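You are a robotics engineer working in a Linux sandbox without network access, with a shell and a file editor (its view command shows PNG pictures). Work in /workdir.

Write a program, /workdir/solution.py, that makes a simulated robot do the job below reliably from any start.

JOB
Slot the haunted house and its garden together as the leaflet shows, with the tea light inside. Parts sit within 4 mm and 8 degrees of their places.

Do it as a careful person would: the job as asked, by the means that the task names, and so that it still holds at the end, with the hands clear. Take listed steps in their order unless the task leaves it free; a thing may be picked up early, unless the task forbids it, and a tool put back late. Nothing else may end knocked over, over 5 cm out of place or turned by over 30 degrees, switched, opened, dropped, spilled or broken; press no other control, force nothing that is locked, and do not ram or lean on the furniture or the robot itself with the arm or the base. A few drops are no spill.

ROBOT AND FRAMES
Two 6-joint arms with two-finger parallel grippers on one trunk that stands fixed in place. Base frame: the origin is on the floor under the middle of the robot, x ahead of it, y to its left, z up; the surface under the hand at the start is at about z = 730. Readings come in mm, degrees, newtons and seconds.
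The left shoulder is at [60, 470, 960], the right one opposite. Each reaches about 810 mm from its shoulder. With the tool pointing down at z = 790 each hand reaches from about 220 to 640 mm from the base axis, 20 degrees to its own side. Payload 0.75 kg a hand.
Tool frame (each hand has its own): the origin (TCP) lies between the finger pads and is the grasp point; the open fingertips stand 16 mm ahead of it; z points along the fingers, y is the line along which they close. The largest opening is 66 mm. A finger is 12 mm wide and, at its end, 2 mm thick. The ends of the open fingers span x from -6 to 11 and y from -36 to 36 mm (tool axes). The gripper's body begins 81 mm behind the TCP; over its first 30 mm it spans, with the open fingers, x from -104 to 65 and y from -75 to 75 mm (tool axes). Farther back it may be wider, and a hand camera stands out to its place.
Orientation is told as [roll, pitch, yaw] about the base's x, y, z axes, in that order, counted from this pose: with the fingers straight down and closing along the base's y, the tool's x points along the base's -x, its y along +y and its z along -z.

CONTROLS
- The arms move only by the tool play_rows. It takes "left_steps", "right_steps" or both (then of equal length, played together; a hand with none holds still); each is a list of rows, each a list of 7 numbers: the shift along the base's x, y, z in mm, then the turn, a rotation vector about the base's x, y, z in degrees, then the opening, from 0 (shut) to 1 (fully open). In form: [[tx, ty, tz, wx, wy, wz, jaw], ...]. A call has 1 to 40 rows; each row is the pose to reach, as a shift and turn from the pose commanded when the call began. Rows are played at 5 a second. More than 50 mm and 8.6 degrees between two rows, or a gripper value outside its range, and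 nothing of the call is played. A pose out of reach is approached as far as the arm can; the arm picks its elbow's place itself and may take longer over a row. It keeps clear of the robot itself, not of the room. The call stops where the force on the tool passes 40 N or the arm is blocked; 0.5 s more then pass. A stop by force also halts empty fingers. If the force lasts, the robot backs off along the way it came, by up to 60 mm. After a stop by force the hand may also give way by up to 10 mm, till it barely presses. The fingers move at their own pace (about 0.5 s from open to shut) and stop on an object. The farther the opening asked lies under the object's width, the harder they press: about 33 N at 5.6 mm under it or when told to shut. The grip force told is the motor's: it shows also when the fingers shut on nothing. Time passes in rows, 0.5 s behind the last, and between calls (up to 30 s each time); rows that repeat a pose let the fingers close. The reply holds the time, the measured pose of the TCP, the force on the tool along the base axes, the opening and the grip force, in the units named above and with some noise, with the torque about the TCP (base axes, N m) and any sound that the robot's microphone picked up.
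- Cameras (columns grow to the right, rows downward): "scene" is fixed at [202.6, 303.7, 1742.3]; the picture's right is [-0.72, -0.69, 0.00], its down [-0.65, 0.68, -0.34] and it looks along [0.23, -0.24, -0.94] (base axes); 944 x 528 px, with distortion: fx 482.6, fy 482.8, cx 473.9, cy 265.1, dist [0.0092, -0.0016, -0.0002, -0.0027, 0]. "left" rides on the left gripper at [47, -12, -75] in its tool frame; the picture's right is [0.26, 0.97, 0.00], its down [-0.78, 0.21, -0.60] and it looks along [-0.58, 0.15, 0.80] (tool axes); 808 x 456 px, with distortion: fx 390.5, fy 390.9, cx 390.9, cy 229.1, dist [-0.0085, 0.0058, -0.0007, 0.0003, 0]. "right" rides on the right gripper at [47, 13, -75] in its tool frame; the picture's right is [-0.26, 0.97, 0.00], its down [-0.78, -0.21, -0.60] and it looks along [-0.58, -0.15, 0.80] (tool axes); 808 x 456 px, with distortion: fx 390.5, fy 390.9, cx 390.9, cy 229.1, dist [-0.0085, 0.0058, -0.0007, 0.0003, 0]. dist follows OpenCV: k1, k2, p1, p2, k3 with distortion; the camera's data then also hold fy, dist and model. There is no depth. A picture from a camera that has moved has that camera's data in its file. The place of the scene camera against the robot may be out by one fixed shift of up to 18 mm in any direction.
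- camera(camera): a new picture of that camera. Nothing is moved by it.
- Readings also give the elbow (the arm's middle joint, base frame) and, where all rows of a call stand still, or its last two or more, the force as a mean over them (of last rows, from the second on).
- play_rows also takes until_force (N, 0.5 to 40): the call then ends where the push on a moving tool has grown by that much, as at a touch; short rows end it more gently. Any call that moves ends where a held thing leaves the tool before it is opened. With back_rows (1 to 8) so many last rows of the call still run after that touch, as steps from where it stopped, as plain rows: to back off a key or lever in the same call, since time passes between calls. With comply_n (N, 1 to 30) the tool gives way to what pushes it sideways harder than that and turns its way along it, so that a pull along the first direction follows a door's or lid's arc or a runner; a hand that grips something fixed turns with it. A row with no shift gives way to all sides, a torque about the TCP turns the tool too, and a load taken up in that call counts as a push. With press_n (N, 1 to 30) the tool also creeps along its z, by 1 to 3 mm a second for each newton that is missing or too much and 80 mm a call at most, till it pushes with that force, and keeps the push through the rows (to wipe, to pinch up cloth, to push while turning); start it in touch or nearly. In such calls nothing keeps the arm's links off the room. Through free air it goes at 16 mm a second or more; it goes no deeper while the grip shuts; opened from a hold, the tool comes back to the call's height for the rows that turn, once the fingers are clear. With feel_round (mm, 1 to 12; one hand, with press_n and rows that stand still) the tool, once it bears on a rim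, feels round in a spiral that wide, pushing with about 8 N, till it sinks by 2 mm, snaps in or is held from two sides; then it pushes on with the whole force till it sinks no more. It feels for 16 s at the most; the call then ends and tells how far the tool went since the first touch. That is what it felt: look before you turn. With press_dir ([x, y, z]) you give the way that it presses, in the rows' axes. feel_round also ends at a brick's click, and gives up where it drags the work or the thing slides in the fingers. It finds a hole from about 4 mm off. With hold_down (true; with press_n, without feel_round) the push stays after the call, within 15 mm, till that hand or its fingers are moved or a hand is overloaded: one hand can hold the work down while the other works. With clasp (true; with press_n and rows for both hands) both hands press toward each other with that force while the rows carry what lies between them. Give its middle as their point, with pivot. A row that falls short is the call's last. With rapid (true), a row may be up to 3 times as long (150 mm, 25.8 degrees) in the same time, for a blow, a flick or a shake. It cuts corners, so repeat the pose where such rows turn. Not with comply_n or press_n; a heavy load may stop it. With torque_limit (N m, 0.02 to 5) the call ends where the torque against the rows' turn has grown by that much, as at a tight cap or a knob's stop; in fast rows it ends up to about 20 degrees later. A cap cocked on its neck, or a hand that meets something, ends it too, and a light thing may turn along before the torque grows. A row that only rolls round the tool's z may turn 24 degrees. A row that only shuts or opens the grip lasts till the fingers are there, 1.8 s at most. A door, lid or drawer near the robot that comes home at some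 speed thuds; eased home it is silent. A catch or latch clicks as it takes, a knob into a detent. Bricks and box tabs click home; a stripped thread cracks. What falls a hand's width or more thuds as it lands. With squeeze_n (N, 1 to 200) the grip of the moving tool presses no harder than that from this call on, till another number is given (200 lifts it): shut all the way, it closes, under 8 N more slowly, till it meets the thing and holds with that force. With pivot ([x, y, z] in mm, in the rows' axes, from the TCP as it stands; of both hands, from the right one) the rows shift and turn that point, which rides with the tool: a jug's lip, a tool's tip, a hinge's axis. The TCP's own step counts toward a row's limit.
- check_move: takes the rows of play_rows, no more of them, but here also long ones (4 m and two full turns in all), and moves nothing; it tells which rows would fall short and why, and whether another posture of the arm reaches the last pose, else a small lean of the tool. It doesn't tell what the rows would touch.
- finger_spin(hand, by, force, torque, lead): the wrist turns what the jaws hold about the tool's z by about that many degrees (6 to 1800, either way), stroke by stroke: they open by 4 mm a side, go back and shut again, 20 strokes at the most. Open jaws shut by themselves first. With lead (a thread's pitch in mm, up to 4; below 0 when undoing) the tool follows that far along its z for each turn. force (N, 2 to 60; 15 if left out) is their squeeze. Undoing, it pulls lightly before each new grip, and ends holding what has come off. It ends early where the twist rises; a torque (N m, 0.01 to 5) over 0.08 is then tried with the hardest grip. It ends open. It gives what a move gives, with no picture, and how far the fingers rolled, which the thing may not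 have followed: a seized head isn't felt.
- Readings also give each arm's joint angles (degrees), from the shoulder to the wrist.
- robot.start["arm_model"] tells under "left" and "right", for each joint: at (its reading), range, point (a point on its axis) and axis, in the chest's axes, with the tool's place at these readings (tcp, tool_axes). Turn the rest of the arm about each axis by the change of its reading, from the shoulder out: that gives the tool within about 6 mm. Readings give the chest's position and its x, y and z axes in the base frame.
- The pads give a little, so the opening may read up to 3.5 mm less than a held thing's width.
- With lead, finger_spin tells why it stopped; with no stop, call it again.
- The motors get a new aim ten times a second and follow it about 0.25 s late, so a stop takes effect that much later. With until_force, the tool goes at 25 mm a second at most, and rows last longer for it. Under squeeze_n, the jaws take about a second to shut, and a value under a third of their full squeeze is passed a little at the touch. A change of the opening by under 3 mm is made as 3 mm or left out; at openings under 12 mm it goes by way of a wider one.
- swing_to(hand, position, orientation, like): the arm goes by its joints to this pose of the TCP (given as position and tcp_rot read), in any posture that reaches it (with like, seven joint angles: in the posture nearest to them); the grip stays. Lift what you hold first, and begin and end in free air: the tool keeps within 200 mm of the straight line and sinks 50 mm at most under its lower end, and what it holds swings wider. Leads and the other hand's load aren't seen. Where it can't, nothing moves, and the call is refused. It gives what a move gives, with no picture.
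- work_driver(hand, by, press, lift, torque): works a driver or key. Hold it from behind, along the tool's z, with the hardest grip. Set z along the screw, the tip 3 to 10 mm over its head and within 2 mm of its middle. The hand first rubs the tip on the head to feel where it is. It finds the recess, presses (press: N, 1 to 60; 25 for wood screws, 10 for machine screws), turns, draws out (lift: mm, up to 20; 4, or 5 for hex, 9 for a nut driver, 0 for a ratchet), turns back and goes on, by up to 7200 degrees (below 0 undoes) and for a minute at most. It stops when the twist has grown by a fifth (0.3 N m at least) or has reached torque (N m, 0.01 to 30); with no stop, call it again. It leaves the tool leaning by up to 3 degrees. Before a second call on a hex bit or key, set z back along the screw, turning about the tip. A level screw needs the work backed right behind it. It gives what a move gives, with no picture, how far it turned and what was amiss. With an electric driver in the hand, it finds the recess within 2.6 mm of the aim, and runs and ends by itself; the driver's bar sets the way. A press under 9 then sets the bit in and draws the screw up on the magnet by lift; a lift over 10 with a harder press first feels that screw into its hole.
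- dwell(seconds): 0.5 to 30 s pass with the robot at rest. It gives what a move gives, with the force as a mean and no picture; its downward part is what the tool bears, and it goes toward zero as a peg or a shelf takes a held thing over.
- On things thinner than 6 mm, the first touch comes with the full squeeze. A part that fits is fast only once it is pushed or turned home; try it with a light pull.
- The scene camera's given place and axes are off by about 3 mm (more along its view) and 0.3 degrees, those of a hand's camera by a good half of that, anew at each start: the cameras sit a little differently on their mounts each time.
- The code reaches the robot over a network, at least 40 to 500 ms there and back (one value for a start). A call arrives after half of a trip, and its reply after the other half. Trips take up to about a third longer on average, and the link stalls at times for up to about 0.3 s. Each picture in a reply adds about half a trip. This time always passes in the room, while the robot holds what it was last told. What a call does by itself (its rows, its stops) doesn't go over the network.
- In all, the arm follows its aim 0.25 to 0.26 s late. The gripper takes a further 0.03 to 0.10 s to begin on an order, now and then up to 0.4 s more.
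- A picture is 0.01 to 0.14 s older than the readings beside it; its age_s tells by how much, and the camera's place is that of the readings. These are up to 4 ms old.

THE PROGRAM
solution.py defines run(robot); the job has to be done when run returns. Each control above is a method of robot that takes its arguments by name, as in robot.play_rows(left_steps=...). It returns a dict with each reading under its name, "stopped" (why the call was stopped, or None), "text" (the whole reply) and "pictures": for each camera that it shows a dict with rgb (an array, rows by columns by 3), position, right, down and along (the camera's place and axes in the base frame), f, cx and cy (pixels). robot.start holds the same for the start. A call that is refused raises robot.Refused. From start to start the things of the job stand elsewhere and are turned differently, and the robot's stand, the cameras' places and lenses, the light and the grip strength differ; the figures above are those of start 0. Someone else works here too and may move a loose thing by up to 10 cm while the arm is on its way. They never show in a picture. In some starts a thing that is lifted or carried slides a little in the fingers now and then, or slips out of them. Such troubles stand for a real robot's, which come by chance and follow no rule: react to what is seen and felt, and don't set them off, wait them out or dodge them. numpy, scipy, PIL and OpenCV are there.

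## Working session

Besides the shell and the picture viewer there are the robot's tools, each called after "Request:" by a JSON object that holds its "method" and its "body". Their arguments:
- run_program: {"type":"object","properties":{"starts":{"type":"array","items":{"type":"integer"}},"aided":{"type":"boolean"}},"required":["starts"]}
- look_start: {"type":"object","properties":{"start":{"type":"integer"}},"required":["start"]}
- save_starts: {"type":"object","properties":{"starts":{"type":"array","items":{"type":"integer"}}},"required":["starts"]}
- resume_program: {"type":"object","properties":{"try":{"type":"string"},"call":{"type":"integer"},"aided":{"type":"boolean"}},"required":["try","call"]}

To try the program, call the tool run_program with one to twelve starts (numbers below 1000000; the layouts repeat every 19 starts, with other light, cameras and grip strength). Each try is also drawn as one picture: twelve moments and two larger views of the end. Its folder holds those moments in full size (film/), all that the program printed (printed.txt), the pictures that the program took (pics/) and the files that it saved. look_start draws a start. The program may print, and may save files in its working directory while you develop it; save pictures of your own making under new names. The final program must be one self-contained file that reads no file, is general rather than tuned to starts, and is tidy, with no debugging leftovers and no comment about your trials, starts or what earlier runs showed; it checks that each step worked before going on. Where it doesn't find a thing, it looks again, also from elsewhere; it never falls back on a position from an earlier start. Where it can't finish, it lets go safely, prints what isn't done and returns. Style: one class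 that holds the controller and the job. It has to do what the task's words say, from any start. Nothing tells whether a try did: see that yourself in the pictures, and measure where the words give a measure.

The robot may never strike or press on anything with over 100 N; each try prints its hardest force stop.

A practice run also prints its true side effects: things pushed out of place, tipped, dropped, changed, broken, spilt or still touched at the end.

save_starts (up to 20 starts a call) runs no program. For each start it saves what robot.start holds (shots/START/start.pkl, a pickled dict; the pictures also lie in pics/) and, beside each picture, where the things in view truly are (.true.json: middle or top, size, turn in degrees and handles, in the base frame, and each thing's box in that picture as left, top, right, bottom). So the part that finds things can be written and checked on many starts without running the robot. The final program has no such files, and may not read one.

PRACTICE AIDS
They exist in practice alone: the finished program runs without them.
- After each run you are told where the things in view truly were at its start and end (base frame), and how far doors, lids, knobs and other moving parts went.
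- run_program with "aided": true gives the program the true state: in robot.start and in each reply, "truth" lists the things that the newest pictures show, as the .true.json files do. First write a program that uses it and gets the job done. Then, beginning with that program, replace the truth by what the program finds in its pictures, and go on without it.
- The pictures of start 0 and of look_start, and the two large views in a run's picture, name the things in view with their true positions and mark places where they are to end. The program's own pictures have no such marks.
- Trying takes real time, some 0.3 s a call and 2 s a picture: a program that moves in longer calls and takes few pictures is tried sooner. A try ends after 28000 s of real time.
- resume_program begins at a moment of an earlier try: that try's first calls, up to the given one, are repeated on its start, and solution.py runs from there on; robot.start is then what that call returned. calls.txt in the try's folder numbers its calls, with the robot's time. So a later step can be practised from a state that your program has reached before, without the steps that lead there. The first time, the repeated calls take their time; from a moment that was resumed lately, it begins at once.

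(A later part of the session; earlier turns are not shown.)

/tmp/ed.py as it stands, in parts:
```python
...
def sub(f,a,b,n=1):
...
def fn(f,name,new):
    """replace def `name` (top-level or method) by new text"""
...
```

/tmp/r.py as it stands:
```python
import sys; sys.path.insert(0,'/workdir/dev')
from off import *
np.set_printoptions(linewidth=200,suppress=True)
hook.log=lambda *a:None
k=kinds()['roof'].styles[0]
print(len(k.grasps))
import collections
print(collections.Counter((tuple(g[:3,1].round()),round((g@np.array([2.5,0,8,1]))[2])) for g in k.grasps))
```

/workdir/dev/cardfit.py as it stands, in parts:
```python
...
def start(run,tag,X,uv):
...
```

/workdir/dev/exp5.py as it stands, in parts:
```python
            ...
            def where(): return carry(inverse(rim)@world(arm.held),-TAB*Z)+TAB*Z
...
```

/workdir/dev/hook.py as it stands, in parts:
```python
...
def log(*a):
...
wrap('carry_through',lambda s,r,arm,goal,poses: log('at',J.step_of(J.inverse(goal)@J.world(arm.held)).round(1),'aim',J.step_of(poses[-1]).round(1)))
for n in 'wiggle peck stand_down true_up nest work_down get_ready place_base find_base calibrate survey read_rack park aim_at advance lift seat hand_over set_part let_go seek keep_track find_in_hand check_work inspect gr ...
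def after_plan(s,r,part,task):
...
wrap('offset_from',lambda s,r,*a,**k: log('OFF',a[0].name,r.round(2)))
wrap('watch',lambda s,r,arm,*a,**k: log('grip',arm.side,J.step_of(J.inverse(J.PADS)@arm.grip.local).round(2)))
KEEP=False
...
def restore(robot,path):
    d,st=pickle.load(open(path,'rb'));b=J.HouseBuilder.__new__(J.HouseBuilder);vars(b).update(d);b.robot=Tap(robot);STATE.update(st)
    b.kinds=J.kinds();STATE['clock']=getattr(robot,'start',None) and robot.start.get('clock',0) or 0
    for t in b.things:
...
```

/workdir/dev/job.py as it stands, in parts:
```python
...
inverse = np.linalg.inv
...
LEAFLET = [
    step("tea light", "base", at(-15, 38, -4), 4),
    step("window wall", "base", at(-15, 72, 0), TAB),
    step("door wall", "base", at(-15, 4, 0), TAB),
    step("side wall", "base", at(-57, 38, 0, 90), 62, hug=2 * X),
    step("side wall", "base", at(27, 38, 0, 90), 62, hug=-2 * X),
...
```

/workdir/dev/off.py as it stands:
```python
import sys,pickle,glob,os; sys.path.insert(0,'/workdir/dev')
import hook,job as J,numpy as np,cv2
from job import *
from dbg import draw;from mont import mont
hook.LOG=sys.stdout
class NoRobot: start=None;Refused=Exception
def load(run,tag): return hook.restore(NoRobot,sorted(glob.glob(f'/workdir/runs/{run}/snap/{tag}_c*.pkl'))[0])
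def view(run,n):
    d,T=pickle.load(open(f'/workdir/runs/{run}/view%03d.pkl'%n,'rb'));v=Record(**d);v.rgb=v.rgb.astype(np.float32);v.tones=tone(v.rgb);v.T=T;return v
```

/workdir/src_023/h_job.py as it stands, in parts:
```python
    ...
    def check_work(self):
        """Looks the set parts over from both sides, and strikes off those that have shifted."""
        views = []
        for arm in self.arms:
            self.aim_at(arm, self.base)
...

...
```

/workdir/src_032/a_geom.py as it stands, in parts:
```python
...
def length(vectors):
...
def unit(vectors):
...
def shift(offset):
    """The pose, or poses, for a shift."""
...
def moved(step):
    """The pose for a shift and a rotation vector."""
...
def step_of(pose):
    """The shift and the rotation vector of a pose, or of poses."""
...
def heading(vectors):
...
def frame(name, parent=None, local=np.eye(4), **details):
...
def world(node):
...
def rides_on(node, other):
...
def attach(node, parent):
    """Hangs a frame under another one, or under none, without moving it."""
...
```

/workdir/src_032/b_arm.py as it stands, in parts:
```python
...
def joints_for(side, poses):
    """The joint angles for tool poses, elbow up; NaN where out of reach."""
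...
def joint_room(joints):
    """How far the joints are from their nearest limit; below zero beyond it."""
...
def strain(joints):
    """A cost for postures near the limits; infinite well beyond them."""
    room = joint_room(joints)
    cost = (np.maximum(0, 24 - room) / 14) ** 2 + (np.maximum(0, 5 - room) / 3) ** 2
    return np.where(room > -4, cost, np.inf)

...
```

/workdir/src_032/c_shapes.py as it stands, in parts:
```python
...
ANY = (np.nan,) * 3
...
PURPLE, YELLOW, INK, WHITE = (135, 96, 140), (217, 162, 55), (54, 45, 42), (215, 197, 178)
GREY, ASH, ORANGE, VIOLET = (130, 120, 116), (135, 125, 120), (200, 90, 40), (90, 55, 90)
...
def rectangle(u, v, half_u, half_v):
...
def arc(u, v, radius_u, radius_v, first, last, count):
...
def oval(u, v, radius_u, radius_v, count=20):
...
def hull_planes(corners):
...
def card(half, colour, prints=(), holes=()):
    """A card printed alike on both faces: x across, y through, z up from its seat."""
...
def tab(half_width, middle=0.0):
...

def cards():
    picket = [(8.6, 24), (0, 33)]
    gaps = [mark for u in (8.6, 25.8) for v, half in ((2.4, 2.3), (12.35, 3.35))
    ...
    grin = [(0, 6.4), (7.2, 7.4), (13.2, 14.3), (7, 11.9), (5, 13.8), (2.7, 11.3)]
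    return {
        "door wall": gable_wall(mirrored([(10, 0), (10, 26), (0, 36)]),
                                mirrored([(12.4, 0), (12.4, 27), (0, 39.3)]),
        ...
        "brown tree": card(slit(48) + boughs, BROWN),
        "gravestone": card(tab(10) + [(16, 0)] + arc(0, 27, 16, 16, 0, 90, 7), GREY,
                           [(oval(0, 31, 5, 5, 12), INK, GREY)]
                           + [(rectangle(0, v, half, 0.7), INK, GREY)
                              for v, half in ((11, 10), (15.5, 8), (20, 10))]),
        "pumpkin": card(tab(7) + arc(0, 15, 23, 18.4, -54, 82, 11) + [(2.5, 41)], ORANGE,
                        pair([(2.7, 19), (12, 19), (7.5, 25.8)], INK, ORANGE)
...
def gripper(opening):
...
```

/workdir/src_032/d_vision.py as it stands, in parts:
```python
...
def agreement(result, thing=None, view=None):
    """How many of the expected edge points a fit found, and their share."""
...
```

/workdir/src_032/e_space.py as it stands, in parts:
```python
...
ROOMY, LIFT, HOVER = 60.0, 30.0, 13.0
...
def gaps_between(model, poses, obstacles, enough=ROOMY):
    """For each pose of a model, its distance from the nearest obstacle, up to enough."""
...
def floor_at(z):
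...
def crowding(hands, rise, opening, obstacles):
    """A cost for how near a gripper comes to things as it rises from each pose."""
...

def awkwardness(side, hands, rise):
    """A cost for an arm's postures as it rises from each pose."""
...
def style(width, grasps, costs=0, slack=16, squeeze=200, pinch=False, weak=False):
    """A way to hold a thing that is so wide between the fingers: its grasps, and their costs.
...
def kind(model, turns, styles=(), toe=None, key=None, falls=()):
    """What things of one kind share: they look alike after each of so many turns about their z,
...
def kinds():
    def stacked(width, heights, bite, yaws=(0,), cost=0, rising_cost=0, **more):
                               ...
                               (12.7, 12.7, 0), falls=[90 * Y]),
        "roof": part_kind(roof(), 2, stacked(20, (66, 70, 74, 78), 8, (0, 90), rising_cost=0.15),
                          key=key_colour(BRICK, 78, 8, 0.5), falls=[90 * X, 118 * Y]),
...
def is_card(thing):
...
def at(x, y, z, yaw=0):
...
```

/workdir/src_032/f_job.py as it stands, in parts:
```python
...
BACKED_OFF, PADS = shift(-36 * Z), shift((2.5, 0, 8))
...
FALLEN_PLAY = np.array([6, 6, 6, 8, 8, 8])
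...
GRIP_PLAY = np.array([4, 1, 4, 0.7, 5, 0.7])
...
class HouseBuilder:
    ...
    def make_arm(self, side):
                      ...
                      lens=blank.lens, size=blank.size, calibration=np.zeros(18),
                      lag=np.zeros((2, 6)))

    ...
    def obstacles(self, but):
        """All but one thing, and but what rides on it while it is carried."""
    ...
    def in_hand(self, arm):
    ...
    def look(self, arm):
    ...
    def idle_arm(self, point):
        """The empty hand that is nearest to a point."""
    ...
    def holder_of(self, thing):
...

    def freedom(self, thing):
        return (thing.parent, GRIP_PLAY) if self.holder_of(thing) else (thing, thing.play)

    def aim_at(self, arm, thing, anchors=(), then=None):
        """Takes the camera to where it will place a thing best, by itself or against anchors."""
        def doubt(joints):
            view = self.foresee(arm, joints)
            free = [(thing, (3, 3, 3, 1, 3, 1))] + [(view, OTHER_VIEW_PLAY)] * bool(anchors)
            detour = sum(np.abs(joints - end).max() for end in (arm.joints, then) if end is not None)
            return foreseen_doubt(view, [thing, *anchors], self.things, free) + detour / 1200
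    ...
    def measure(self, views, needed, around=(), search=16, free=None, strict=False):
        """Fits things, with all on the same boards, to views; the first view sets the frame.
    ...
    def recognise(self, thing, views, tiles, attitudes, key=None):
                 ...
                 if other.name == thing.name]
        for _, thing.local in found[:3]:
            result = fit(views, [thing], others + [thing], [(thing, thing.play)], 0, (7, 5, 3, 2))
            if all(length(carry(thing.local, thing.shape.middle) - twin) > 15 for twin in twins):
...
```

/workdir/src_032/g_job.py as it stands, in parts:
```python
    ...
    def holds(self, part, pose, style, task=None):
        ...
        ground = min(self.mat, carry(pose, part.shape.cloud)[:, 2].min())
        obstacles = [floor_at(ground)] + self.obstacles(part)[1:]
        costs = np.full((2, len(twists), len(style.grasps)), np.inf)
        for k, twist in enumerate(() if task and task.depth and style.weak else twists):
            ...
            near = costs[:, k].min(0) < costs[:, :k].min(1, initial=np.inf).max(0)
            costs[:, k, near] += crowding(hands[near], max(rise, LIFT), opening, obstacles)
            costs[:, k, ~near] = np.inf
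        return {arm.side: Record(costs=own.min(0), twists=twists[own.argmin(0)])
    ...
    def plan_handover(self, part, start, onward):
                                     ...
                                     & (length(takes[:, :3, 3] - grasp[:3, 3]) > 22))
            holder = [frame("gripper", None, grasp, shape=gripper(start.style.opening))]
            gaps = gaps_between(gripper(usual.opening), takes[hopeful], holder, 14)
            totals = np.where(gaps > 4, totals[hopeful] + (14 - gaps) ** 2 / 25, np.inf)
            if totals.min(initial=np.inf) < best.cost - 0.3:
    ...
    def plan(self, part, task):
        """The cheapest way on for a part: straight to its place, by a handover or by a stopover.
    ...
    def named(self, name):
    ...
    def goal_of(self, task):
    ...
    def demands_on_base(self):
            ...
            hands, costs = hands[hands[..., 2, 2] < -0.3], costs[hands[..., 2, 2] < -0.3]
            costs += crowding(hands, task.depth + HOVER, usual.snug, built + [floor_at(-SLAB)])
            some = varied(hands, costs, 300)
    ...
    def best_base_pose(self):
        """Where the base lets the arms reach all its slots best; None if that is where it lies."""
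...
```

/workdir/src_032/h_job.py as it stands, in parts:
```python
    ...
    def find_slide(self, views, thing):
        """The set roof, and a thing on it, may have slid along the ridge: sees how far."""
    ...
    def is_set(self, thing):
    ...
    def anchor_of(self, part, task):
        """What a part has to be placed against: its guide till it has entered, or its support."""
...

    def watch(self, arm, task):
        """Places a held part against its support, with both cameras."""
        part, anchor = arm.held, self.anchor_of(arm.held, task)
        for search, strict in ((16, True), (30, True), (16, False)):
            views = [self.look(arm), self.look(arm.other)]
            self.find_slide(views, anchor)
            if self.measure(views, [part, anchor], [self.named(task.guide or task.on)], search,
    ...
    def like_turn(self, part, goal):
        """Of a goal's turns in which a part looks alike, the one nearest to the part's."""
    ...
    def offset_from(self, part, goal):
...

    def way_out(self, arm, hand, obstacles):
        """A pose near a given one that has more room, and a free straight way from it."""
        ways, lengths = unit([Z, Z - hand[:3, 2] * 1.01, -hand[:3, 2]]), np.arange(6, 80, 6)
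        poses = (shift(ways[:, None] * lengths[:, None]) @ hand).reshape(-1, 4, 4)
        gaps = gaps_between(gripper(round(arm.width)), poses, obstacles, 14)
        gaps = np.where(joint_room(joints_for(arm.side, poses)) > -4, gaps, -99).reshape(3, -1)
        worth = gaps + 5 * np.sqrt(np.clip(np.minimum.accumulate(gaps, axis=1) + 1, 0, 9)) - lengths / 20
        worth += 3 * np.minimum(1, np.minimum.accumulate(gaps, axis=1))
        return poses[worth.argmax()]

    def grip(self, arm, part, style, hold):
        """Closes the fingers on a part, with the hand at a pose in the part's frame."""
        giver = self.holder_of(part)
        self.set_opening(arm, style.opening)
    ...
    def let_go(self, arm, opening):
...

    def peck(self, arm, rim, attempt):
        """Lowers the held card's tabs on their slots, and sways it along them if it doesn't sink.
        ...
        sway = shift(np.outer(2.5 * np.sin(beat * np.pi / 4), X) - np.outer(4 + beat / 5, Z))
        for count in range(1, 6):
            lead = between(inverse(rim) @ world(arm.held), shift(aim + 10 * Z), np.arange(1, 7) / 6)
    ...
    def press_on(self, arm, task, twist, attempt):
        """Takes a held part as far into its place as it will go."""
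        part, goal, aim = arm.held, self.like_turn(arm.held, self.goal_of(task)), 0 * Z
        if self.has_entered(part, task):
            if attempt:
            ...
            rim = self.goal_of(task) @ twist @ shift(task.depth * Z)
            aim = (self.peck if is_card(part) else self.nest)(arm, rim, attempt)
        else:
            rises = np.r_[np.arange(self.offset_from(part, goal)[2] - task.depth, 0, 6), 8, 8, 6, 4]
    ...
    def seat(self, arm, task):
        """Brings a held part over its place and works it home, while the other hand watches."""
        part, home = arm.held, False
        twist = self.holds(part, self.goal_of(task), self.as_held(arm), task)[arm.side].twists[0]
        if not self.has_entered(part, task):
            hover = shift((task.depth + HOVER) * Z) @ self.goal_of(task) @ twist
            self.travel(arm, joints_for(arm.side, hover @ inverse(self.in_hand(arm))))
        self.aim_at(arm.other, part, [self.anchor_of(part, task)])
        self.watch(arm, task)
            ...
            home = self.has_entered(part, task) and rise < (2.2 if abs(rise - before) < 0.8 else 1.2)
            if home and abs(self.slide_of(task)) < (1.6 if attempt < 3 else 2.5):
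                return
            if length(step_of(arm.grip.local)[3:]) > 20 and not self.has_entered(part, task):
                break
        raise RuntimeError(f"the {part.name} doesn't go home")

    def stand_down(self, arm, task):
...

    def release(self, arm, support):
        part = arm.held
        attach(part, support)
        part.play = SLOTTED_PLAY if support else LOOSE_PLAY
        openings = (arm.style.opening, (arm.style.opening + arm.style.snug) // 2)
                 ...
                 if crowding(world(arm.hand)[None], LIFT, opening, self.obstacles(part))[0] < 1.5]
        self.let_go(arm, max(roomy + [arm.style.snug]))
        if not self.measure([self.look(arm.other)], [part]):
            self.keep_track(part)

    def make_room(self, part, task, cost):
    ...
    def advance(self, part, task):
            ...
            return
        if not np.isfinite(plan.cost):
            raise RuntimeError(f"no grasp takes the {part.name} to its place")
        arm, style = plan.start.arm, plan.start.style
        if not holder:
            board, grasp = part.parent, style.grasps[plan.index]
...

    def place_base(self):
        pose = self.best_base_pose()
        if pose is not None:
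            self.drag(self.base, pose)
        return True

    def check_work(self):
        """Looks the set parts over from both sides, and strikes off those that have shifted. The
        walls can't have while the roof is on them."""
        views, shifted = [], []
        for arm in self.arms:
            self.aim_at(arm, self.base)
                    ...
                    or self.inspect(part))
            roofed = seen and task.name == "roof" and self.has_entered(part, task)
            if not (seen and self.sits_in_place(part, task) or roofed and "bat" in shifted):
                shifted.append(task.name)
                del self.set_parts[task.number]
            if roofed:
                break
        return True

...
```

```bash
cd /workdir; cat > /tmp/e1.py <<'E'
import sys; sys.path.insert(0,'/workdir/dev'); from ed import *
# roof grasps
sub('e_space.py','stacked(20, (66, 70, 74, 78), 8, (0, 90), rising_cost=0.15)','stacked(20, range(66, 83, 4), 8, (0, 90), rising_cost=0.15)')
# holds
sub('g_job.py','''        obstacles = [floor_at(ground)] + self.obstacles(part)[1:]
''','''        obstacles = [floor_at(ground)] + [thing for thing in self.obstacles(part)[1:]
                                          if not (task and rides_on(thing, part))]
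''')
sub('g_job.py','''            costs[:, k, near] += crowding(hands[near], max(rise, LIFT), opening, obstacles)
''','''            cramped = crowding(hands[near], max(rise, LIFT), opening, obstacles)
            costs[:, k, near] += cramped * (2 if task else 1)
''')
sub('g_job.py','''            costs += crowding(hands, task.depth''','''            costs += 2 * crowding(hands, task.depth''')
# handover gaps
sub('g_job.py','''            holder = [frame("gripper", None, grasp, shape=gripper(start.style.opening))]
            gaps = gaps_between(gripper(usual.opening), takes[hopeful], holder, 14)
''','''            gaps = passing_gaps(start.style.opening, usual.opening, inverse(grasp) @ takes[hopeful])
''')
sub('e_space.py','''def awkwardness(side''','''def passing_gaps(giver_opening, taker_opening, takes):
    """For poses of one gripper in the other's frame: their least gap as either backs off."""
    giver, gaps = [frame("gripper", shape=gripper(giver_opening))], np.full(len(takes), 14.0)
    for giving, taking in ((0, 0), (40, 0), (0, 40), (20, 0), (0, 20)):
        free = gaps > 4
        poses = shift(giving * Z) @ takes[free] @ shift(-taking * Z)
        gaps[free] = np.minimum(gaps[free], gaps_between(gripper(taker_opening), poses, giver, 14))
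    return gaps


def awkwardness(side''')
# strain
sub('b_arm.py','''    """A cost for postures near the limits; infinite well beyond them."""
    room = joint_room(joints)
    cost = (np.maximum(0, 24 - room) / 14) ** 2 + (np.maximum(0, 5 - room) / 3) ** 2
''','''    """A cost for postures near the limits or at full stretch; infinite well beyond the limits."""
    room, stretch = joint_room(joints), np.maximum(0, 46 - joints[..., 2]) / 7
    cost = (np.maximum(0, 24 - room) / 14) ** 2 + (np.maximum(0, 5 - room) / 3) ** 2 + stretch ** 2
''')
# gravestone
sub('c_shapes.py','''def cards():
''','''def overgrown(model):
    """A card whose edges at the foot aren't sought, as moss is printed over them."""
    model.colours[np.abs(model.points[:, 2] - 0.5) < 4.5] = ANY
    return model


def cards():
''')
sub('c_shapes.py','''        "gravestone": card(tab(10) + [(16, 0)] + arc(0, 27, 16, 16, 0, 90, 7), GREY,
                           [(oval(0, 31, 5, 5, 12), INK, GREY)]
                           + [(rectangle(0, v, half, 0.7), INK, GREY)
                              for v, half in ((11, 10), (15.5, 8), (20, 10))]),
''','''        "gravestone": overgrown(card(tab(10) + [(16, 0)] + arc(0, 27, 16, 16, 0, 90, 7), GREY,
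                                     [(oval(0, 31, 5, 5, 12), INK, GREY), *epitaph])),
''')
sub('c_shapes.py','''    return {
        "door wall"''','''    epitaph = [(rectangle(0, v, half, 0.7), INK, GREY) for v, half in ((11, 10), (15.5, 8), (20, 10))]
    return {
        "door wall"''')
# recognise
sub('f_job.py','''        for _, thing.local in found[:3]:
''','''        known = any(thing is other for other in self.things)
        for _, thing.local in found[:3] + [best] * known:
''')
# grip midline
sub('f_job.py','lag=np.zeros((2, 6)))','lag=np.zeros((2, 6)), midlines=[])')
fn('f_job.py','freedom','''    def freedom(self, thing):
        """The frame that a fit moves a thing by, and its play. Once some cards agree on where the
        middle between a hand's pads is, later ones aren't free to leave it."""
        arm = self.holder_of(thing)
        if not arm:
            return thing, thing.play
        known = is_card(thing) and (np.diff(sorted(arm.midlines)) < 0.4).any()
        return arm.grip, GRIP_PLAY * (1, 0.03 if known else 1, 1, 1, 1, 1)
''')
sub('h_job.py','''    def watch(self, arm, task):''','''    def square_up(self, arm):
        """Puts the model of a held card flat between the pads, where the card can only be."""
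        pose = inverse(PADS) @ self.in_hand(arm)
        tilt = np.degrees(np.cross(pose[:3, 1], np.sign(pose[1, 1]) * Y))
        arm.held.local = moved((0, 0, 0, *tilt)) @ pose
        arm.held.local[1, 3] = 0
        arm.grip.local = PADS @ shift(np.median(arm.midlines or 0) * Y)

    def watch(self, arm, task):''')
sub('h_job.py','''        part, anchor = arm.held, self.anchor_of(arm.held, task)
        for search''','''        part, anchor = arm.held, self.anchor_of(arm.held, task)
        if is_card(part):
            self.square_up(arm)
        for search''')
sub('h_job.py','''        part, home = arm.held, False
''','''        part, home, grasp = arm.held, False, inverse(self.in_hand(arm))
''')
sub('h_job.py','''joints_for(arm.side, hover @ inverse(self.in_hand(arm))))
        self.aim_at''','''joints_for(arm.side, hover @ grasp))
        self.aim_at''')
sub('h_job.py','''(1.6 if attempt < 3 else 2.5):
                return
            if length(step_of(arm.grip.local)[3:]) > 20 and not self.has_entered(part, task):
''','''(1.6 if attempt < 3 else 2.5):
                arm.midlines += [arm.grip.local[1, 3]] * is_card(part)
                return
            swivel = length(step_of(grasp @ self.in_hand(arm))[3:])
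            if swivel > 20 and not self.has_entered(part, task):
''')
# inspect fallback
fn('h_job.py','inspect','''    def find_on_support(self, views, thing):
        """Whether a thing that has shifted a little on its support is found by itself."""
        support, rest = thing.parent, thing.local
        if not (support and self.measure(views, [], [support], 24)):
            return False
        attach(thing, None)
        result = self.measure(views, [thing], search=24, free=[(thing, FALLEN_PLAY)])
        attach(thing, support)
        if not (result and agreement(result)[1] > 0.7):
            thing.local = rest
        return thing.local is not rest

    def inspect(self, thing):
        """Whether a thing is about where it is thought to be; looks from another side if need be."""
        arm = self.idle_arm(world(thing)[:3, 3])
        anchors = [thing.parent] if self.is_set(thing) else []
        for _ in range(2):
            self.aim_at(arm, thing, anchors)
            views = [self.look(arm)]
            self.find_slide(views, thing)
            if self.measure(views, [thing], search=24) or self.find_on_support(views, thing):
                return True
        return False
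''')
# way out
fn('h_job.py','way_out','''    def way_out(self, arm, hand, obstacles):
        """A pose near a given one that has more room, and a free straight way from it: up or
        back if it can be, else aslant."""
        back, aside = -hand[:3, 2], hand[:3, 0]
        ways = unit([Z, Z + 1.01 * back, back, Z + 0.7 * aside, Z - 0.7 * aside])
        lengths, dislikes = np.arange(6, 80, 6), np.array([0, 0, 0, 3, 3])[:, None]
        poses = (shift(ways[:, None] * lengths[:, None]) @ hand).reshape(-1, 4, 4)
        gaps = gaps_between(gripper(round(arm.width)), poses, obstacles, 14)
        gaps = np.where(joint_room(joints_for(arm.side, poses)) > -4, gaps, -99).reshape(5, -1)
        least = np.minimum.accumulate(gaps, axis=1)
        worth = gaps + 5 * np.sqrt(np.clip(least + 1, 0, 9)) + 3 * np.minimum(1, least)
        return poses[(worth - lengths / 20 - dislikes).argmax()]
''')
# peck and lean
sub('h_job.py','def peck(self, arm, rim, attempt):','def peck(self, arm, rim, attempt, pecks):')
sub('h_job.py','for count in range(1, 6):','for count in range(1, pecks + 1):')
sub('h_job.py','''        part, goal, aim = arm.held, self.like_turn(arm.held, self.goal_of(task)), 0 * Z
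        if self.has_entered''','''        part, aim = arm.held, 0 * Z
        goal = self.like_turn(part, self.goal_of(task) @ (twist if part.kind.toe else np.eye(4)))
        if self.has_entered''')
sub('h_job.py','''            aim = (self.peck if is_card(part) else self.nest)(arm, rim, attempt)
''','''            aim = (self.peck(arm, rim, attempt, 2 if task.slides else 5) if is_card(part)
                   else self.nest(arm, rim, attempt))
''')
# release
sub('h_job.py','''    def release(self, arm, support):
        part = arm.held
''','''    def release(self, arm, support):
        """Lets a part go on a support, which rights itself if the hand had pushed it askew."""
        part = arm.held
''')
sub('h_job.py','''        self.let_go(arm, max(roomy + [arm.style.snug]))
''','''        self.let_go(arm, max(roomy + [arm.style.snug]))
        if support and self.is_set(support):
            support.local = at(*support.local[:3, 3], heading(support.local[:2, 0]))
''')
# base
fn('h_job.py','place_base','''    def place_base(self):
        """Slides the base to where the arms reach its slots well, and again if it fell short."""
        for _ in range(3):
            pose = self.best_base_pose()
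            if pose is None:
                break
            self.drag(self.base, pose)
        return True
''')
sub('h_job.py','''        if not np.isfinite(plan.cost):
            raise RuntimeError(f"no grasp''','''        if not np.isfinite(plan.cost):
            if not holder:
                self.place_base()
            raise RuntimeError(f"no grasp''')
sub('h_job.py','''        views, shifted = [], []
''','''        views = []
''')
sub('h_job.py','''            roofed = seen and task.name == "roof" and self.has_entered(part, task)
            if not (seen and self.sits_in_place(part, task) or roofed and "bat" in shifted):
                shifted.append(task.name)
                del self.set_parts[task.number]
            if roofed:
                break
''','''            if not (seen and self.sits_in_place(part, task)):
                del self.set_parts[task.number]
            if seen and task.name == "roof" and self.has_entered(part, task):
                break
''')
E
cat dev/ed.py; python3 /tmp/e1.py && python3 dev/build.py && python3 /tmp/r.py; cat dev/planoff.py
```

```text
import re,sys
def sub(f,a,b,n=1):
    p='/workdir/src/'+f;s=open(p).read();assert s.count(a)>=1,(f,a[:70]);assert n==0 or s.count(a)==n,(f,s.count(a),a[:70]);open(p,'w').write(s.replace(a,b))
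def fn(f,name,new):
    """replace def `name` (top-level or method) by new text"""
    p='/workdir/src/'+f;s=open(p).read();m=re.search(r'^( *)def '+name+r'\(',s,re.M);assert m,(f,name)
    ind=len(m.group(1));e=re.search(r'\n\n+(?= {0,%d}\S)'%ind,s[m.end():]);end=m.end()+e.start() if e else len(s.rstrip())
    new=new.strip('\n')
    rest=s[end:] if new else s[end:].lstrip('\n')
    open(p,'w').write(s[:m.start()]+new+rest)
169
Counter({((np.float64(-1.0), np.float64(0.0), np.float64(0.0)), 82): 37, ((np.float64(-1.0), np.float64(0.0), np.float64(0.0)), 78): 36, ((np.float64(-1.0), np.float64(0.0), np.float64(0.0)), 74): 34, ((np.float64(-1.0), np.float64(0.0), np.float64(0.0)), 70): 32, ((np.float64(-1.0), np.float64(0.0), np.float64(0.0)), 66): 30})
import sys; sys.path.insert(0,'/workdir/dev')
from off import *
import json,time
def truth(s):
    out={}
    for f in glob.glob(f'/workdir/shots/{s}/pics/*.true.json'):
        T=json.load(open(f));T=T if isinstance(T,list) else T['things']
        for t in T: out[t['name'],tuple(t['centre'])]=t
    return list(out.values())
REL=[('door wall',615,280),('window wall',615,407),('side wall',550,280),('side wall',550,407),('fence',490,280),('fence',490,407),('black tree',615,-190),('brown tree',616,-305),('ghost',550,-190),('bat',550,-290),('gravestone',490,-170),('gravestone',490,-240),('pumpkin',490,-315)]
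KNOWN={(9,'cap'):(676,-308,-16),(12,'cap'):(667,-211,9),(16,'cap'):(680,-218,16),(17,'cap'):(706,-401,46),(18,'cap'):(695,-465,15),(15,'tower'):(669,-348,-29),(15,'cap'):(453,-441,-9),(9,'tower'):(364,-405,17),(12,'tower'):(313,-271,-41),(16,'tower'):(354,-322,48),(17,'tower'):(385,-371,-48),(5,'cap'):(333,-331,-10),(6,'cap'):(290,-450,20)}
def scene(s):
    class R: start=pickle.load(open(f'/workdir/shots/{s}/start.pkl','rb'));Refused=Exception
    b=HouseBuilder(R);T=truth(s);g={t['name']:t for t in T};b.mat=739;b.floor.local=shift(739*Z)
    ref=[n for n in('door wall','window wall','black tree') if n in g][0];r=[x for x in REL if x[0]==ref][0]
    B=shift((*g[ref]['centre'][:2],0))@turn(Z,g[ref]['yaw']+90)@shift((-r[1],-r[2],0))
    b.base.local=shift((*g['garden base']['centre'][:2],751))@turn(Z,g['garden base']['yaw']);b.things=[b.base,frame('leaflet',None,B@shift((660,44,739)),shape=leaflet())]
    racks=[frame('rack',None,B@shift((553,y,751)),shape=slab(82.5,120.5,WOOD,GRAIN),play=BOARD_PLAY) for y in(344,-256)];b.things+=racks
    for n,x,y in REL:
        p=b.new_thing(n);p.local=B@shift((x,y,741 if n in('side wall','brown tree') else 751))@turn(Z,90);attach(p,racks[y<0]);b.things.append(p)
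    for n,d in(('tea light',(316,29)),('roof',(354,316)),('tower',(364,-446)),('cap',(352,-341))):
        p=b.new_thing(n)
        if n in g:
            t=g[n];p.local=shift((*t['centre'][:2],t['foot_top_z'][0] if n!='roof' else 739))@turn(Z,t['yaw'])
            if t['tilt']>45: p.local=p.local@shift((-57,0,18))@turn(Y,90)
        else: p.local=B@shift((*d,749 if n=='cap' else 735))@turn(Z,s*20)
        if (s,n) in KNOWN: k=KNOWN[s,n];p.local=shift((k[0],k[1],749 if n=='cap' else 739))@turn(Z,k[2])
        b.things.append(p)
    for a in b.arms: b.locate(a,shift((330,-340*MIRROR[a.side],1040))@TOOL_DOWN)
    for t in b.things: t.home=t.local
    return b
if __name__=='__main__':
  hook.log=lambda *a:None
  for s in map(int,sys.argv[1:]):
    b=scene(s);out=[];t0=time.time();done=[]
    for task in LEAFLET:
        part=max([t for t in b.things if t.name==task.name and t not in done],key=lambda t:abs(world(t)[1,3]));done.append(part)
        if task.name=='window wall':
            t1=time.time();p=b.best_base_pose();p=b.base.local if p is None else p;out.append('[%s t%.0f]'%(np.r_[(p-b.base.local)[:2,3],step_of(inverse(b.base.local)@p)[5]].round().astype(int),time.time()-t1));b.base.local=p
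        o=b.plan(part,task)
        if o.cost>9:
            pk=min(h.costs.min() for h in b.starts(part))
            if pk>5:
                r=min((t for t in b.things if t.name=='rack'),key=lambda t:length(world(t)[:3,3]-world(part)[:3,3]));p=b.best_rack_pose(r,part,task,o.cost)
                if p is not None: out.append('{%.0f %s}'%(o.cost,np.r_[(p-r.local)[:2,3],step_of(inverse(r.local)@p)[5]].round().astype(int)));r.local=p;o=b.plan(part,task)
        if np.isfinite(o.cost): out.append('%s:%s%s%.0f'%(task.name[:3],o.start.arm.side[0],dict(straight='',handover='H',stopover='S')[o.way],o.cost))
        else:
            k=part.kind.styles[0];out.append('%s:XX(p%s,g%s)'%(task.name[:3],*[[int(np.isfinite(h.costs).sum()) for h in H.values()] for H in(b.holds(part,world(part),k),b.holds(part,b.goal_of(task),k,task))]))
        part.parent=b.named(task.on);part.local=task.place
    print(s,' '.join(out).replace(', ','/'),'t%.0f'%(time.time()-t0),flush=True)
```

```bash
cd /workdir; python3 - <<'E'
import sys; sys.path.insert(0,'/workdir/dev'); from ed import *
fn('c_shapes.py','hull_planes','''def hull_planes(corners):
    top = (0, 0, 1, -corners[:, 2].max())
    return np.unique(np.vstack([ConvexHull(corners).equations, top]).round(5), axis=0)
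''')
E
grep -n hull_planes src/*.py; python3 dev/build.py && python3 /tmp/r.py; sed -i "s/^    b.kinds=J.kinds();/    for a in b.arms: vars(a).setdefault('midlines',[])\n    b.kinds=J.kinds();/" dev/hook.py; cat > /tmp/r2.py <<'E'
import sys; sys.path.insert(0,'/workdir/dev')
from off import *
for run in ('032_start96','032_start101'):
    b=load(run,'r05');part=b.named('roof');b.plan(part,LEAFLET[5])
    print(b.offset_from(part,b.goal_of(LEAFLET[5])).round(1))
E
python3 /tmp/r2.py; ls shots; (python3 dev/planoff.py 0 1 2 3 4 5 6 7 8 9 > /tmp/p1.txt 2>&1 &); python3 dev/planoff.py 10 11 12 13 14 15 16 17 18 > /tmp/p2.txt 2>&1; sleep 20; cat /tmp/p1.txt /tmp/p2.txt
```

```text
src/c_shapes.py:75:def hull_planes(corners):
src/c_shapes.py:125:                  blocks=[hull_planes(block) for block in blocks],
src/c_shapes.py:289:    return Record(blocks=[hull_planes(block) for block in blocks], sheet=None,
211
Counter({((np.float64(0.0), np.float64(1.0), np.float64(0.0)), 82): 41, ((np.float64(-1.0), np.float64(0.0), np.float64(0.0)), 82): 37, ((np.float64(-1.0), np.float64(0.0), np.float64(0.0)), 78): 36, ((np.float64(-1.0), np.float64(0.0), np.float64(0.0)), 74): 34, ((np.float64(-1.0), np.float64(0.0), np.float64(0.0)), 70): 32, ((np.float64(-1.0), np.float64(0.0), np.float64(0.0)), 66): 30, ((np.float64(0.0), np.float64(1.0), np.float64(0.0)), 78): 1})
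     0 c664  PLAN roof left straight 2.6  tcp [ 4.  0. 89.] dir [-0.26  0.   -0.97]
     0 c664  OFF roof [-0.25 25.23 -0.5   2.63  0.05  0.7 ]
[-0.2 25.2 -0.5  2.6  0.   0.7]
     0 c639  PLAN roof right straight 2.5  tcp [ 3.  0. 90.] dir [-0.09  0.   -1.  ]
     0 c639  OFF roof [ 0.08  3.35 -0.22  0.08  0.04 -0.2 ]
[ 0.1  3.4 -0.2  0.1  0.  -0.2]
0
1
10
11
12
13
14
15
16
17
18
2
3
4
5
6
7
8
9
0 tea:r13 [[-36 -21 -12] t7] win:l1 doo:l2 sid:l4 sid:l5 roo:l0 bat:r4 tow:r1 cap:r3 bla:rH19 bro:r12 gra:r11 gra:r9 pum:r8 gho:r2 fen:l3 fen:lH16 t41
1 tea:l6 [[0 0 0] t6] win:l1 doo:l1 sid:l5 sid:l8 roo:l0 bat:r4 tow:rH9 cap:rS12 bla:r1 bro:r2 gra:r2 gra:r0 pum:rH21 gho:rH12 fen:l1 fen:l2 t32
2 tea:r11 [[-36 -21  12] t6] {10 [ 0 21 15]} win:l5 doo:l4 sid:lH28 sid:lH20 roo:l5 bat:r3 tow:r3 cap:r6 bla:r2 bro:r3 gra:r2 gra:r0 pum:r10 gho:r6 fen:l2 fen:lH13 t25
3 tea:l8 [[-36  21   0] t6] win:l2 doo:l2 sid:l5 sid:l7 roo:l0 bat:r6 tow:rH9 cap:rS12 bla:r4 bro:r4 gra:r3 gra:r0 pum:rH18 gho:rH13 fen:l1 fen:l2 t33
4 tea:l10 [[-36 -21  12] t6] win:l1 doo:l1 sid:l5 sid:lH19 roo:l1 bat:r2 tow:r3 cap:r6 bla:r1 bro:r2 gra:r2 gra:r0 pum:r10 gho:r6 fen:l1 fen:l4 t21
5 tea:r8 [[-42   0  12] t6] win:l2 doo:l2 sid:l7 sid:lH19 roo:l3 bat:r2 tow:r3 cap:r5 bla:r1 bro:r2 gra:r2 gra:r0 pum:r9 gho:r6 fen:l1 fen:l9 t22
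6 tea:r6 [[-36 -21  24] t6] win:l3 doo:l3 sid:lH19 sid:lH19 roo:l4 bat:r1 tow:r1 cap:r3 bla:r1 bro:r4 gra:r2 gra:r0 pum:r8 gho:r4 fen:l2 fen:lH13 t27
7 tea:r6 [[-42   0   0] t6] win:l1 doo:l2 sid:lH18 sid:l5 roo:l1 bat:r1 tow:r0 cap:r2 bla:rH11 bro:r6 gra:rH15 gra:rH15 pum:r10 gho:r1 fen:lH14 fen:l3 t30
8 tea:r8 [[-36  21   0] t7] win:l3 doo:l2 sid:l10 sid:l5 roo:l0 bat:r2 tow:r3 cap:r5 bla:r3 bro:r3 gra:r5 gra:r2 pum:rS32 gho:rH18 fen:l2 fen:l1 t24
9 tea:r6 [[-36  21   0] t7] win:l4 doo:l2 sid:lH20 sid:l7 roo:l1 bat:r2 tow:r1 {21 [-36  21   0]} cap:r5 bla:r1 bro:r2 gra:r4 gra:r2 pum:rS36 gho:rH19 fen:l3 fen:l1 t33
10 tea:l11 [[-36  21   0] t6] {12 [-10  18  15]} win:l3 doo:l3 sid:l5 sid:l17 roo:l0 bat:r10 tow:rH9 cap:rS12 {11 [-42   0   0]} bla:r4 bro:r4 gra:r3 gra:r1 pum:rH18 gho:rH13 fen:l1 fen:l3 t35
11 tea:r10 [[-36 -21  12] t6] {32 [21 36 15]} win:lH15 {18 [-57 -15   0]} doo:l6 sid:lH21 sid:lH20 roo:l9 bat:r4 tow:r2 cap:r4 {14 [-36 -21   0]} bla:r2 bro:r5 gra:r2 gra:r0 pum:r9 gho:r6 fen:l3 fen:lH13 t31
12 tea:l8 [[-36  21   0] t7] win:l2 doo:l2 sid:l5 sid:l6 roo:l0 bat:r4 tow:rH9 cap:rS22 bla:r2 bro:r3 gra:r2 gra:r0 pum:rH18 gho:rH12 fen:l1 fen:l2 t43
13 tea:r7 [[-42   0  12] t6] win:l5 doo:l6 sid:lH19 sid:lH20 roo:r2 bat:r2 tow:r1 cap:r3 bla:r1 bro:r3 gra:r2 gra:r0 pum:r9 gho:r6 fen:l2 fen:lH13 t23
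14 tea:l8 [[-36  21   0] t6] win:l2 doo:l2 sid:l5 sid:l7 roo:l0 bat:r5 tow:rH9 cap:rS12 bla:r3 bro:r3 gra:r3 gra:r0 pum:rH18 gho:rH13 fen:l1 fen:l2 t31
15 tea:l18 [[-36  21   0] t7] win:l2 doo:l2 sid:l5 sid:l6 roo:l0 bat:r5 tow:rH10 cap:rS12 bla:r3 bro:r3 gra:r3 gra:r0 pum:rH18 gho:rH13 fen:l1 fen:l2 t55
16 tea:l12 [[-36  21 -12] t7] win:l3 doo:l2 sid:l5 sid:l7 roo:l0 bat:r4 tow:rH9 {40 [-42   0   0]} cap:rS19 bla:r1 bro:r3 gra:r2 gra:r0 pum:rH21 gho:rH13 fen:l1 fen:l2 t53
17 tea:r7 [[-42   0  12] t6] win:l5 doo:l6 sid:lH19 sid:lH20 roo:r4 bat:r2 tow:r1 {17 [-42   0   0]} cap:r6 bla:r0 bro:r2 gra:r2 gra:r0 pum:r9 gho:r6 fen:l2 fen:lH13 t25
18 tea:r7 [[-42   0  12] t6] win:l5 doo:l5 sid:lH19 sid:lH20 roo:l4 bat:r1 tow:r1 cap:r5 bla:r1 bro:r3 gra:r2 gra:r0 pum:r9 gho:r6 fen:l2 fen:lH13 t23
```

```bash
cd /workdir; cat dev/build.py; mkdir -p /tmp/old; cat src_032/[a-z]_*.py > /tmp/old/job.py; sed "s#^import sys; sys.path.insert(0,'/workdir/dev')#import sys; sys.path.insert(0,'/tmp/old'); import job; sys.path.insert(0,'/workdir/dev')#" dev/planoff.py > /tmp/planold.py; (python3 /tmp/planold.py 0 1 2 4 > /tmp/p1.txt 2>&1 &); python3 /tmp/planold.py 7 8 9 13 > /tmp/p2.txt 2>&1; sleep 8; cat /tmp/p1.txt /tmp/p2.txt; grep -ah "PLAN.*handover" runs/032_*/trace.txt | awk '{print $4,$5,$6,$7,$8}' | sort | tr '\n' ';'
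```

```text
import glob,sys
def source(): return ''.join(open(f).read() for f in sorted(glob.glob('/workdir/src/[a-z]_*.py')))
if __name__=='__main__':
    open(sys.argv[1] if len(sys.argv)>1 else '/workdir/dev/job.py','w').write(source().rstrip()+'\n')
0 tea:r9 [[-36 -21 -12] t7] win:l1 doo:l2 sid:l3 sid:l3 roo:l0 bat:r4 tow:r1 cap:r2 bla:rH18 bro:r11 gra:r8 gra:r7 pum:r6 gho:r2 fen:l3 fen:lH15 t24
1 tea:l4 [[0 0 0] t6] win:l1 doo:l1 sid:l3 sid:l5 roo:l0 bat:r4 tow:rH9 cap:rS11 bla:r1 bro:r2 gra:r2 gra:r0 pum:rH18 gho:rH12 fen:l1 fen:l2 t30
2 tea:r8 [[-36 -21  12] t6] win:l9 {12 [ 0 21 15]} doo:l4 sid:lH23 sid:lH18 roo:lS10 bat:r3 tow:r3 cap:r4 bla:r2 bro:r3 gra:r1 gra:r0 pum:r7 gho:r4 fen:l2 fen:lH14 t27
4 tea:l7 [[-36 -21  12] t7] win:l1 doo:l1 sid:l4 sid:lH17 roo:l1 bat:r2 tow:r3 cap:r4 bla:r1 bro:r2 gra:r1 gra:r0 pum:r7 gho:r4 fen:l1 fen:l4 t22
7 tea:r4 [[-42   0   0] t6] win:l1 doo:l2 sid:lH16 sid:l4 roo:l1 bat:r1 tow:r0 cap:r1 bla:r9 bro:r5 gra:rH15 gra:rH15 pum:r7 gho:r1 fen:lH14 fen:l3 t25
8 tea:r5 [[-36  21   0] t7] win:l3 doo:l2 sid:l6 sid:l4 roo:l0 bat:r2 tow:r3 cap:r4 bla:r3 bro:r3 gra:r4 gra:r2 pum:rH25 gho:rH17 fen:l2 fen:l1 t23
9 tea:r4 [[-36  21   0] t7] win:l4 doo:l2 sid:lH18 sid:l5 roo:l1 bat:r2 tow:r1 {12 [-36  21   0]} cap:r4 bla:r1 bro:r2 gra:r3 gra:r2 pum:rS31 gho:rH18 fen:l3 fen:l1 t25
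13 tea:r5 [[-42   0  12] t6] win:l5 doo:l5 sid:lH18 sid:lH16 roo:r2 bat:r1 tow:r1 cap:r2 bla:r1 bro:r3 gra:r1 gra:r0 pum:r6 gho:r4 fen:l2 fen:lH13 t24
black tree right handover 10.4;cap right handover 17.1 tcp;cap right handover 17.5 tcp;cap right handover 17.8 tcp;cap right handover 19.6 tcp;fence left handover 13.2 tcp;fence left handover 13.4 tcp;fence left handover 13.4 tcp;fence left handover 13.6 tcp;ghost right handover 12.0 tcp;ghost right handover 12.3 tcp;ghost right handover 12.6 tcp;ghost right handover 16.8 tcp;ghost right handover 18.4 tcp;gravestone right handover 14.3 tcp;gravestone right handover 14.9 tcp;pumpkin right handover 16.0 tcp;pumpkin right handover 16.0 tcp;pumpkin right handover 17.0 tcp;pumpkin right handover 27.0 tcp;side wall left handover 14.9;side wall left handover 15.0;side wall left handover 15.9;side wall left handover 16.1;side wall left handover 16.6;side wall left handover 17.2;side wall left handover 17.3;side wall left handover 17.9;side wall left handover 18.7;side wall left handover 18.8;side wall left handover 19.9;side wall left handover 20.9;side wall right handover 12.6;tower right handover 9.0 tcp;tower right handover 9.0 tcp;tower right handover 9.5 tcp;window wall left handover 11.7;window wall left handover 11.7;window wall left handover 11.9;window wall left handover 15.3;window wall left handover 19.2;window wall left handover 29.0;
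```

```bash
cd /workdir; python3 - <<'E'
import sys; sys.path.insert(0,'/workdir/dev')
s=open('dev/hook.py').read()
s=s.replace("log('grip',arm.side,J.step_of(J.inverse(J.PADS)@arm.grip.local).round(2))","log('grip',arm.side,J.step_of(J.inverse(J.PADS)@arm.grip.local).round(2),np.round(arm.midlines,1))")
s=s.replace("drag recover put_down'","drag recover put_down find_on_support'")
open('dev/hook.py','w').write(s)
E
echo '{"keep":false,"maxfail":6}' > dev/conf.json; python3 dev/build.py; python3 -c "
import sys; sys.path.insert(0,'dev'); import drive"; cat solution.py
```

```text
import sys; sys.path.insert(0,'/workdir/dev')
import drive
def run(robot): drive.run(robot)
```

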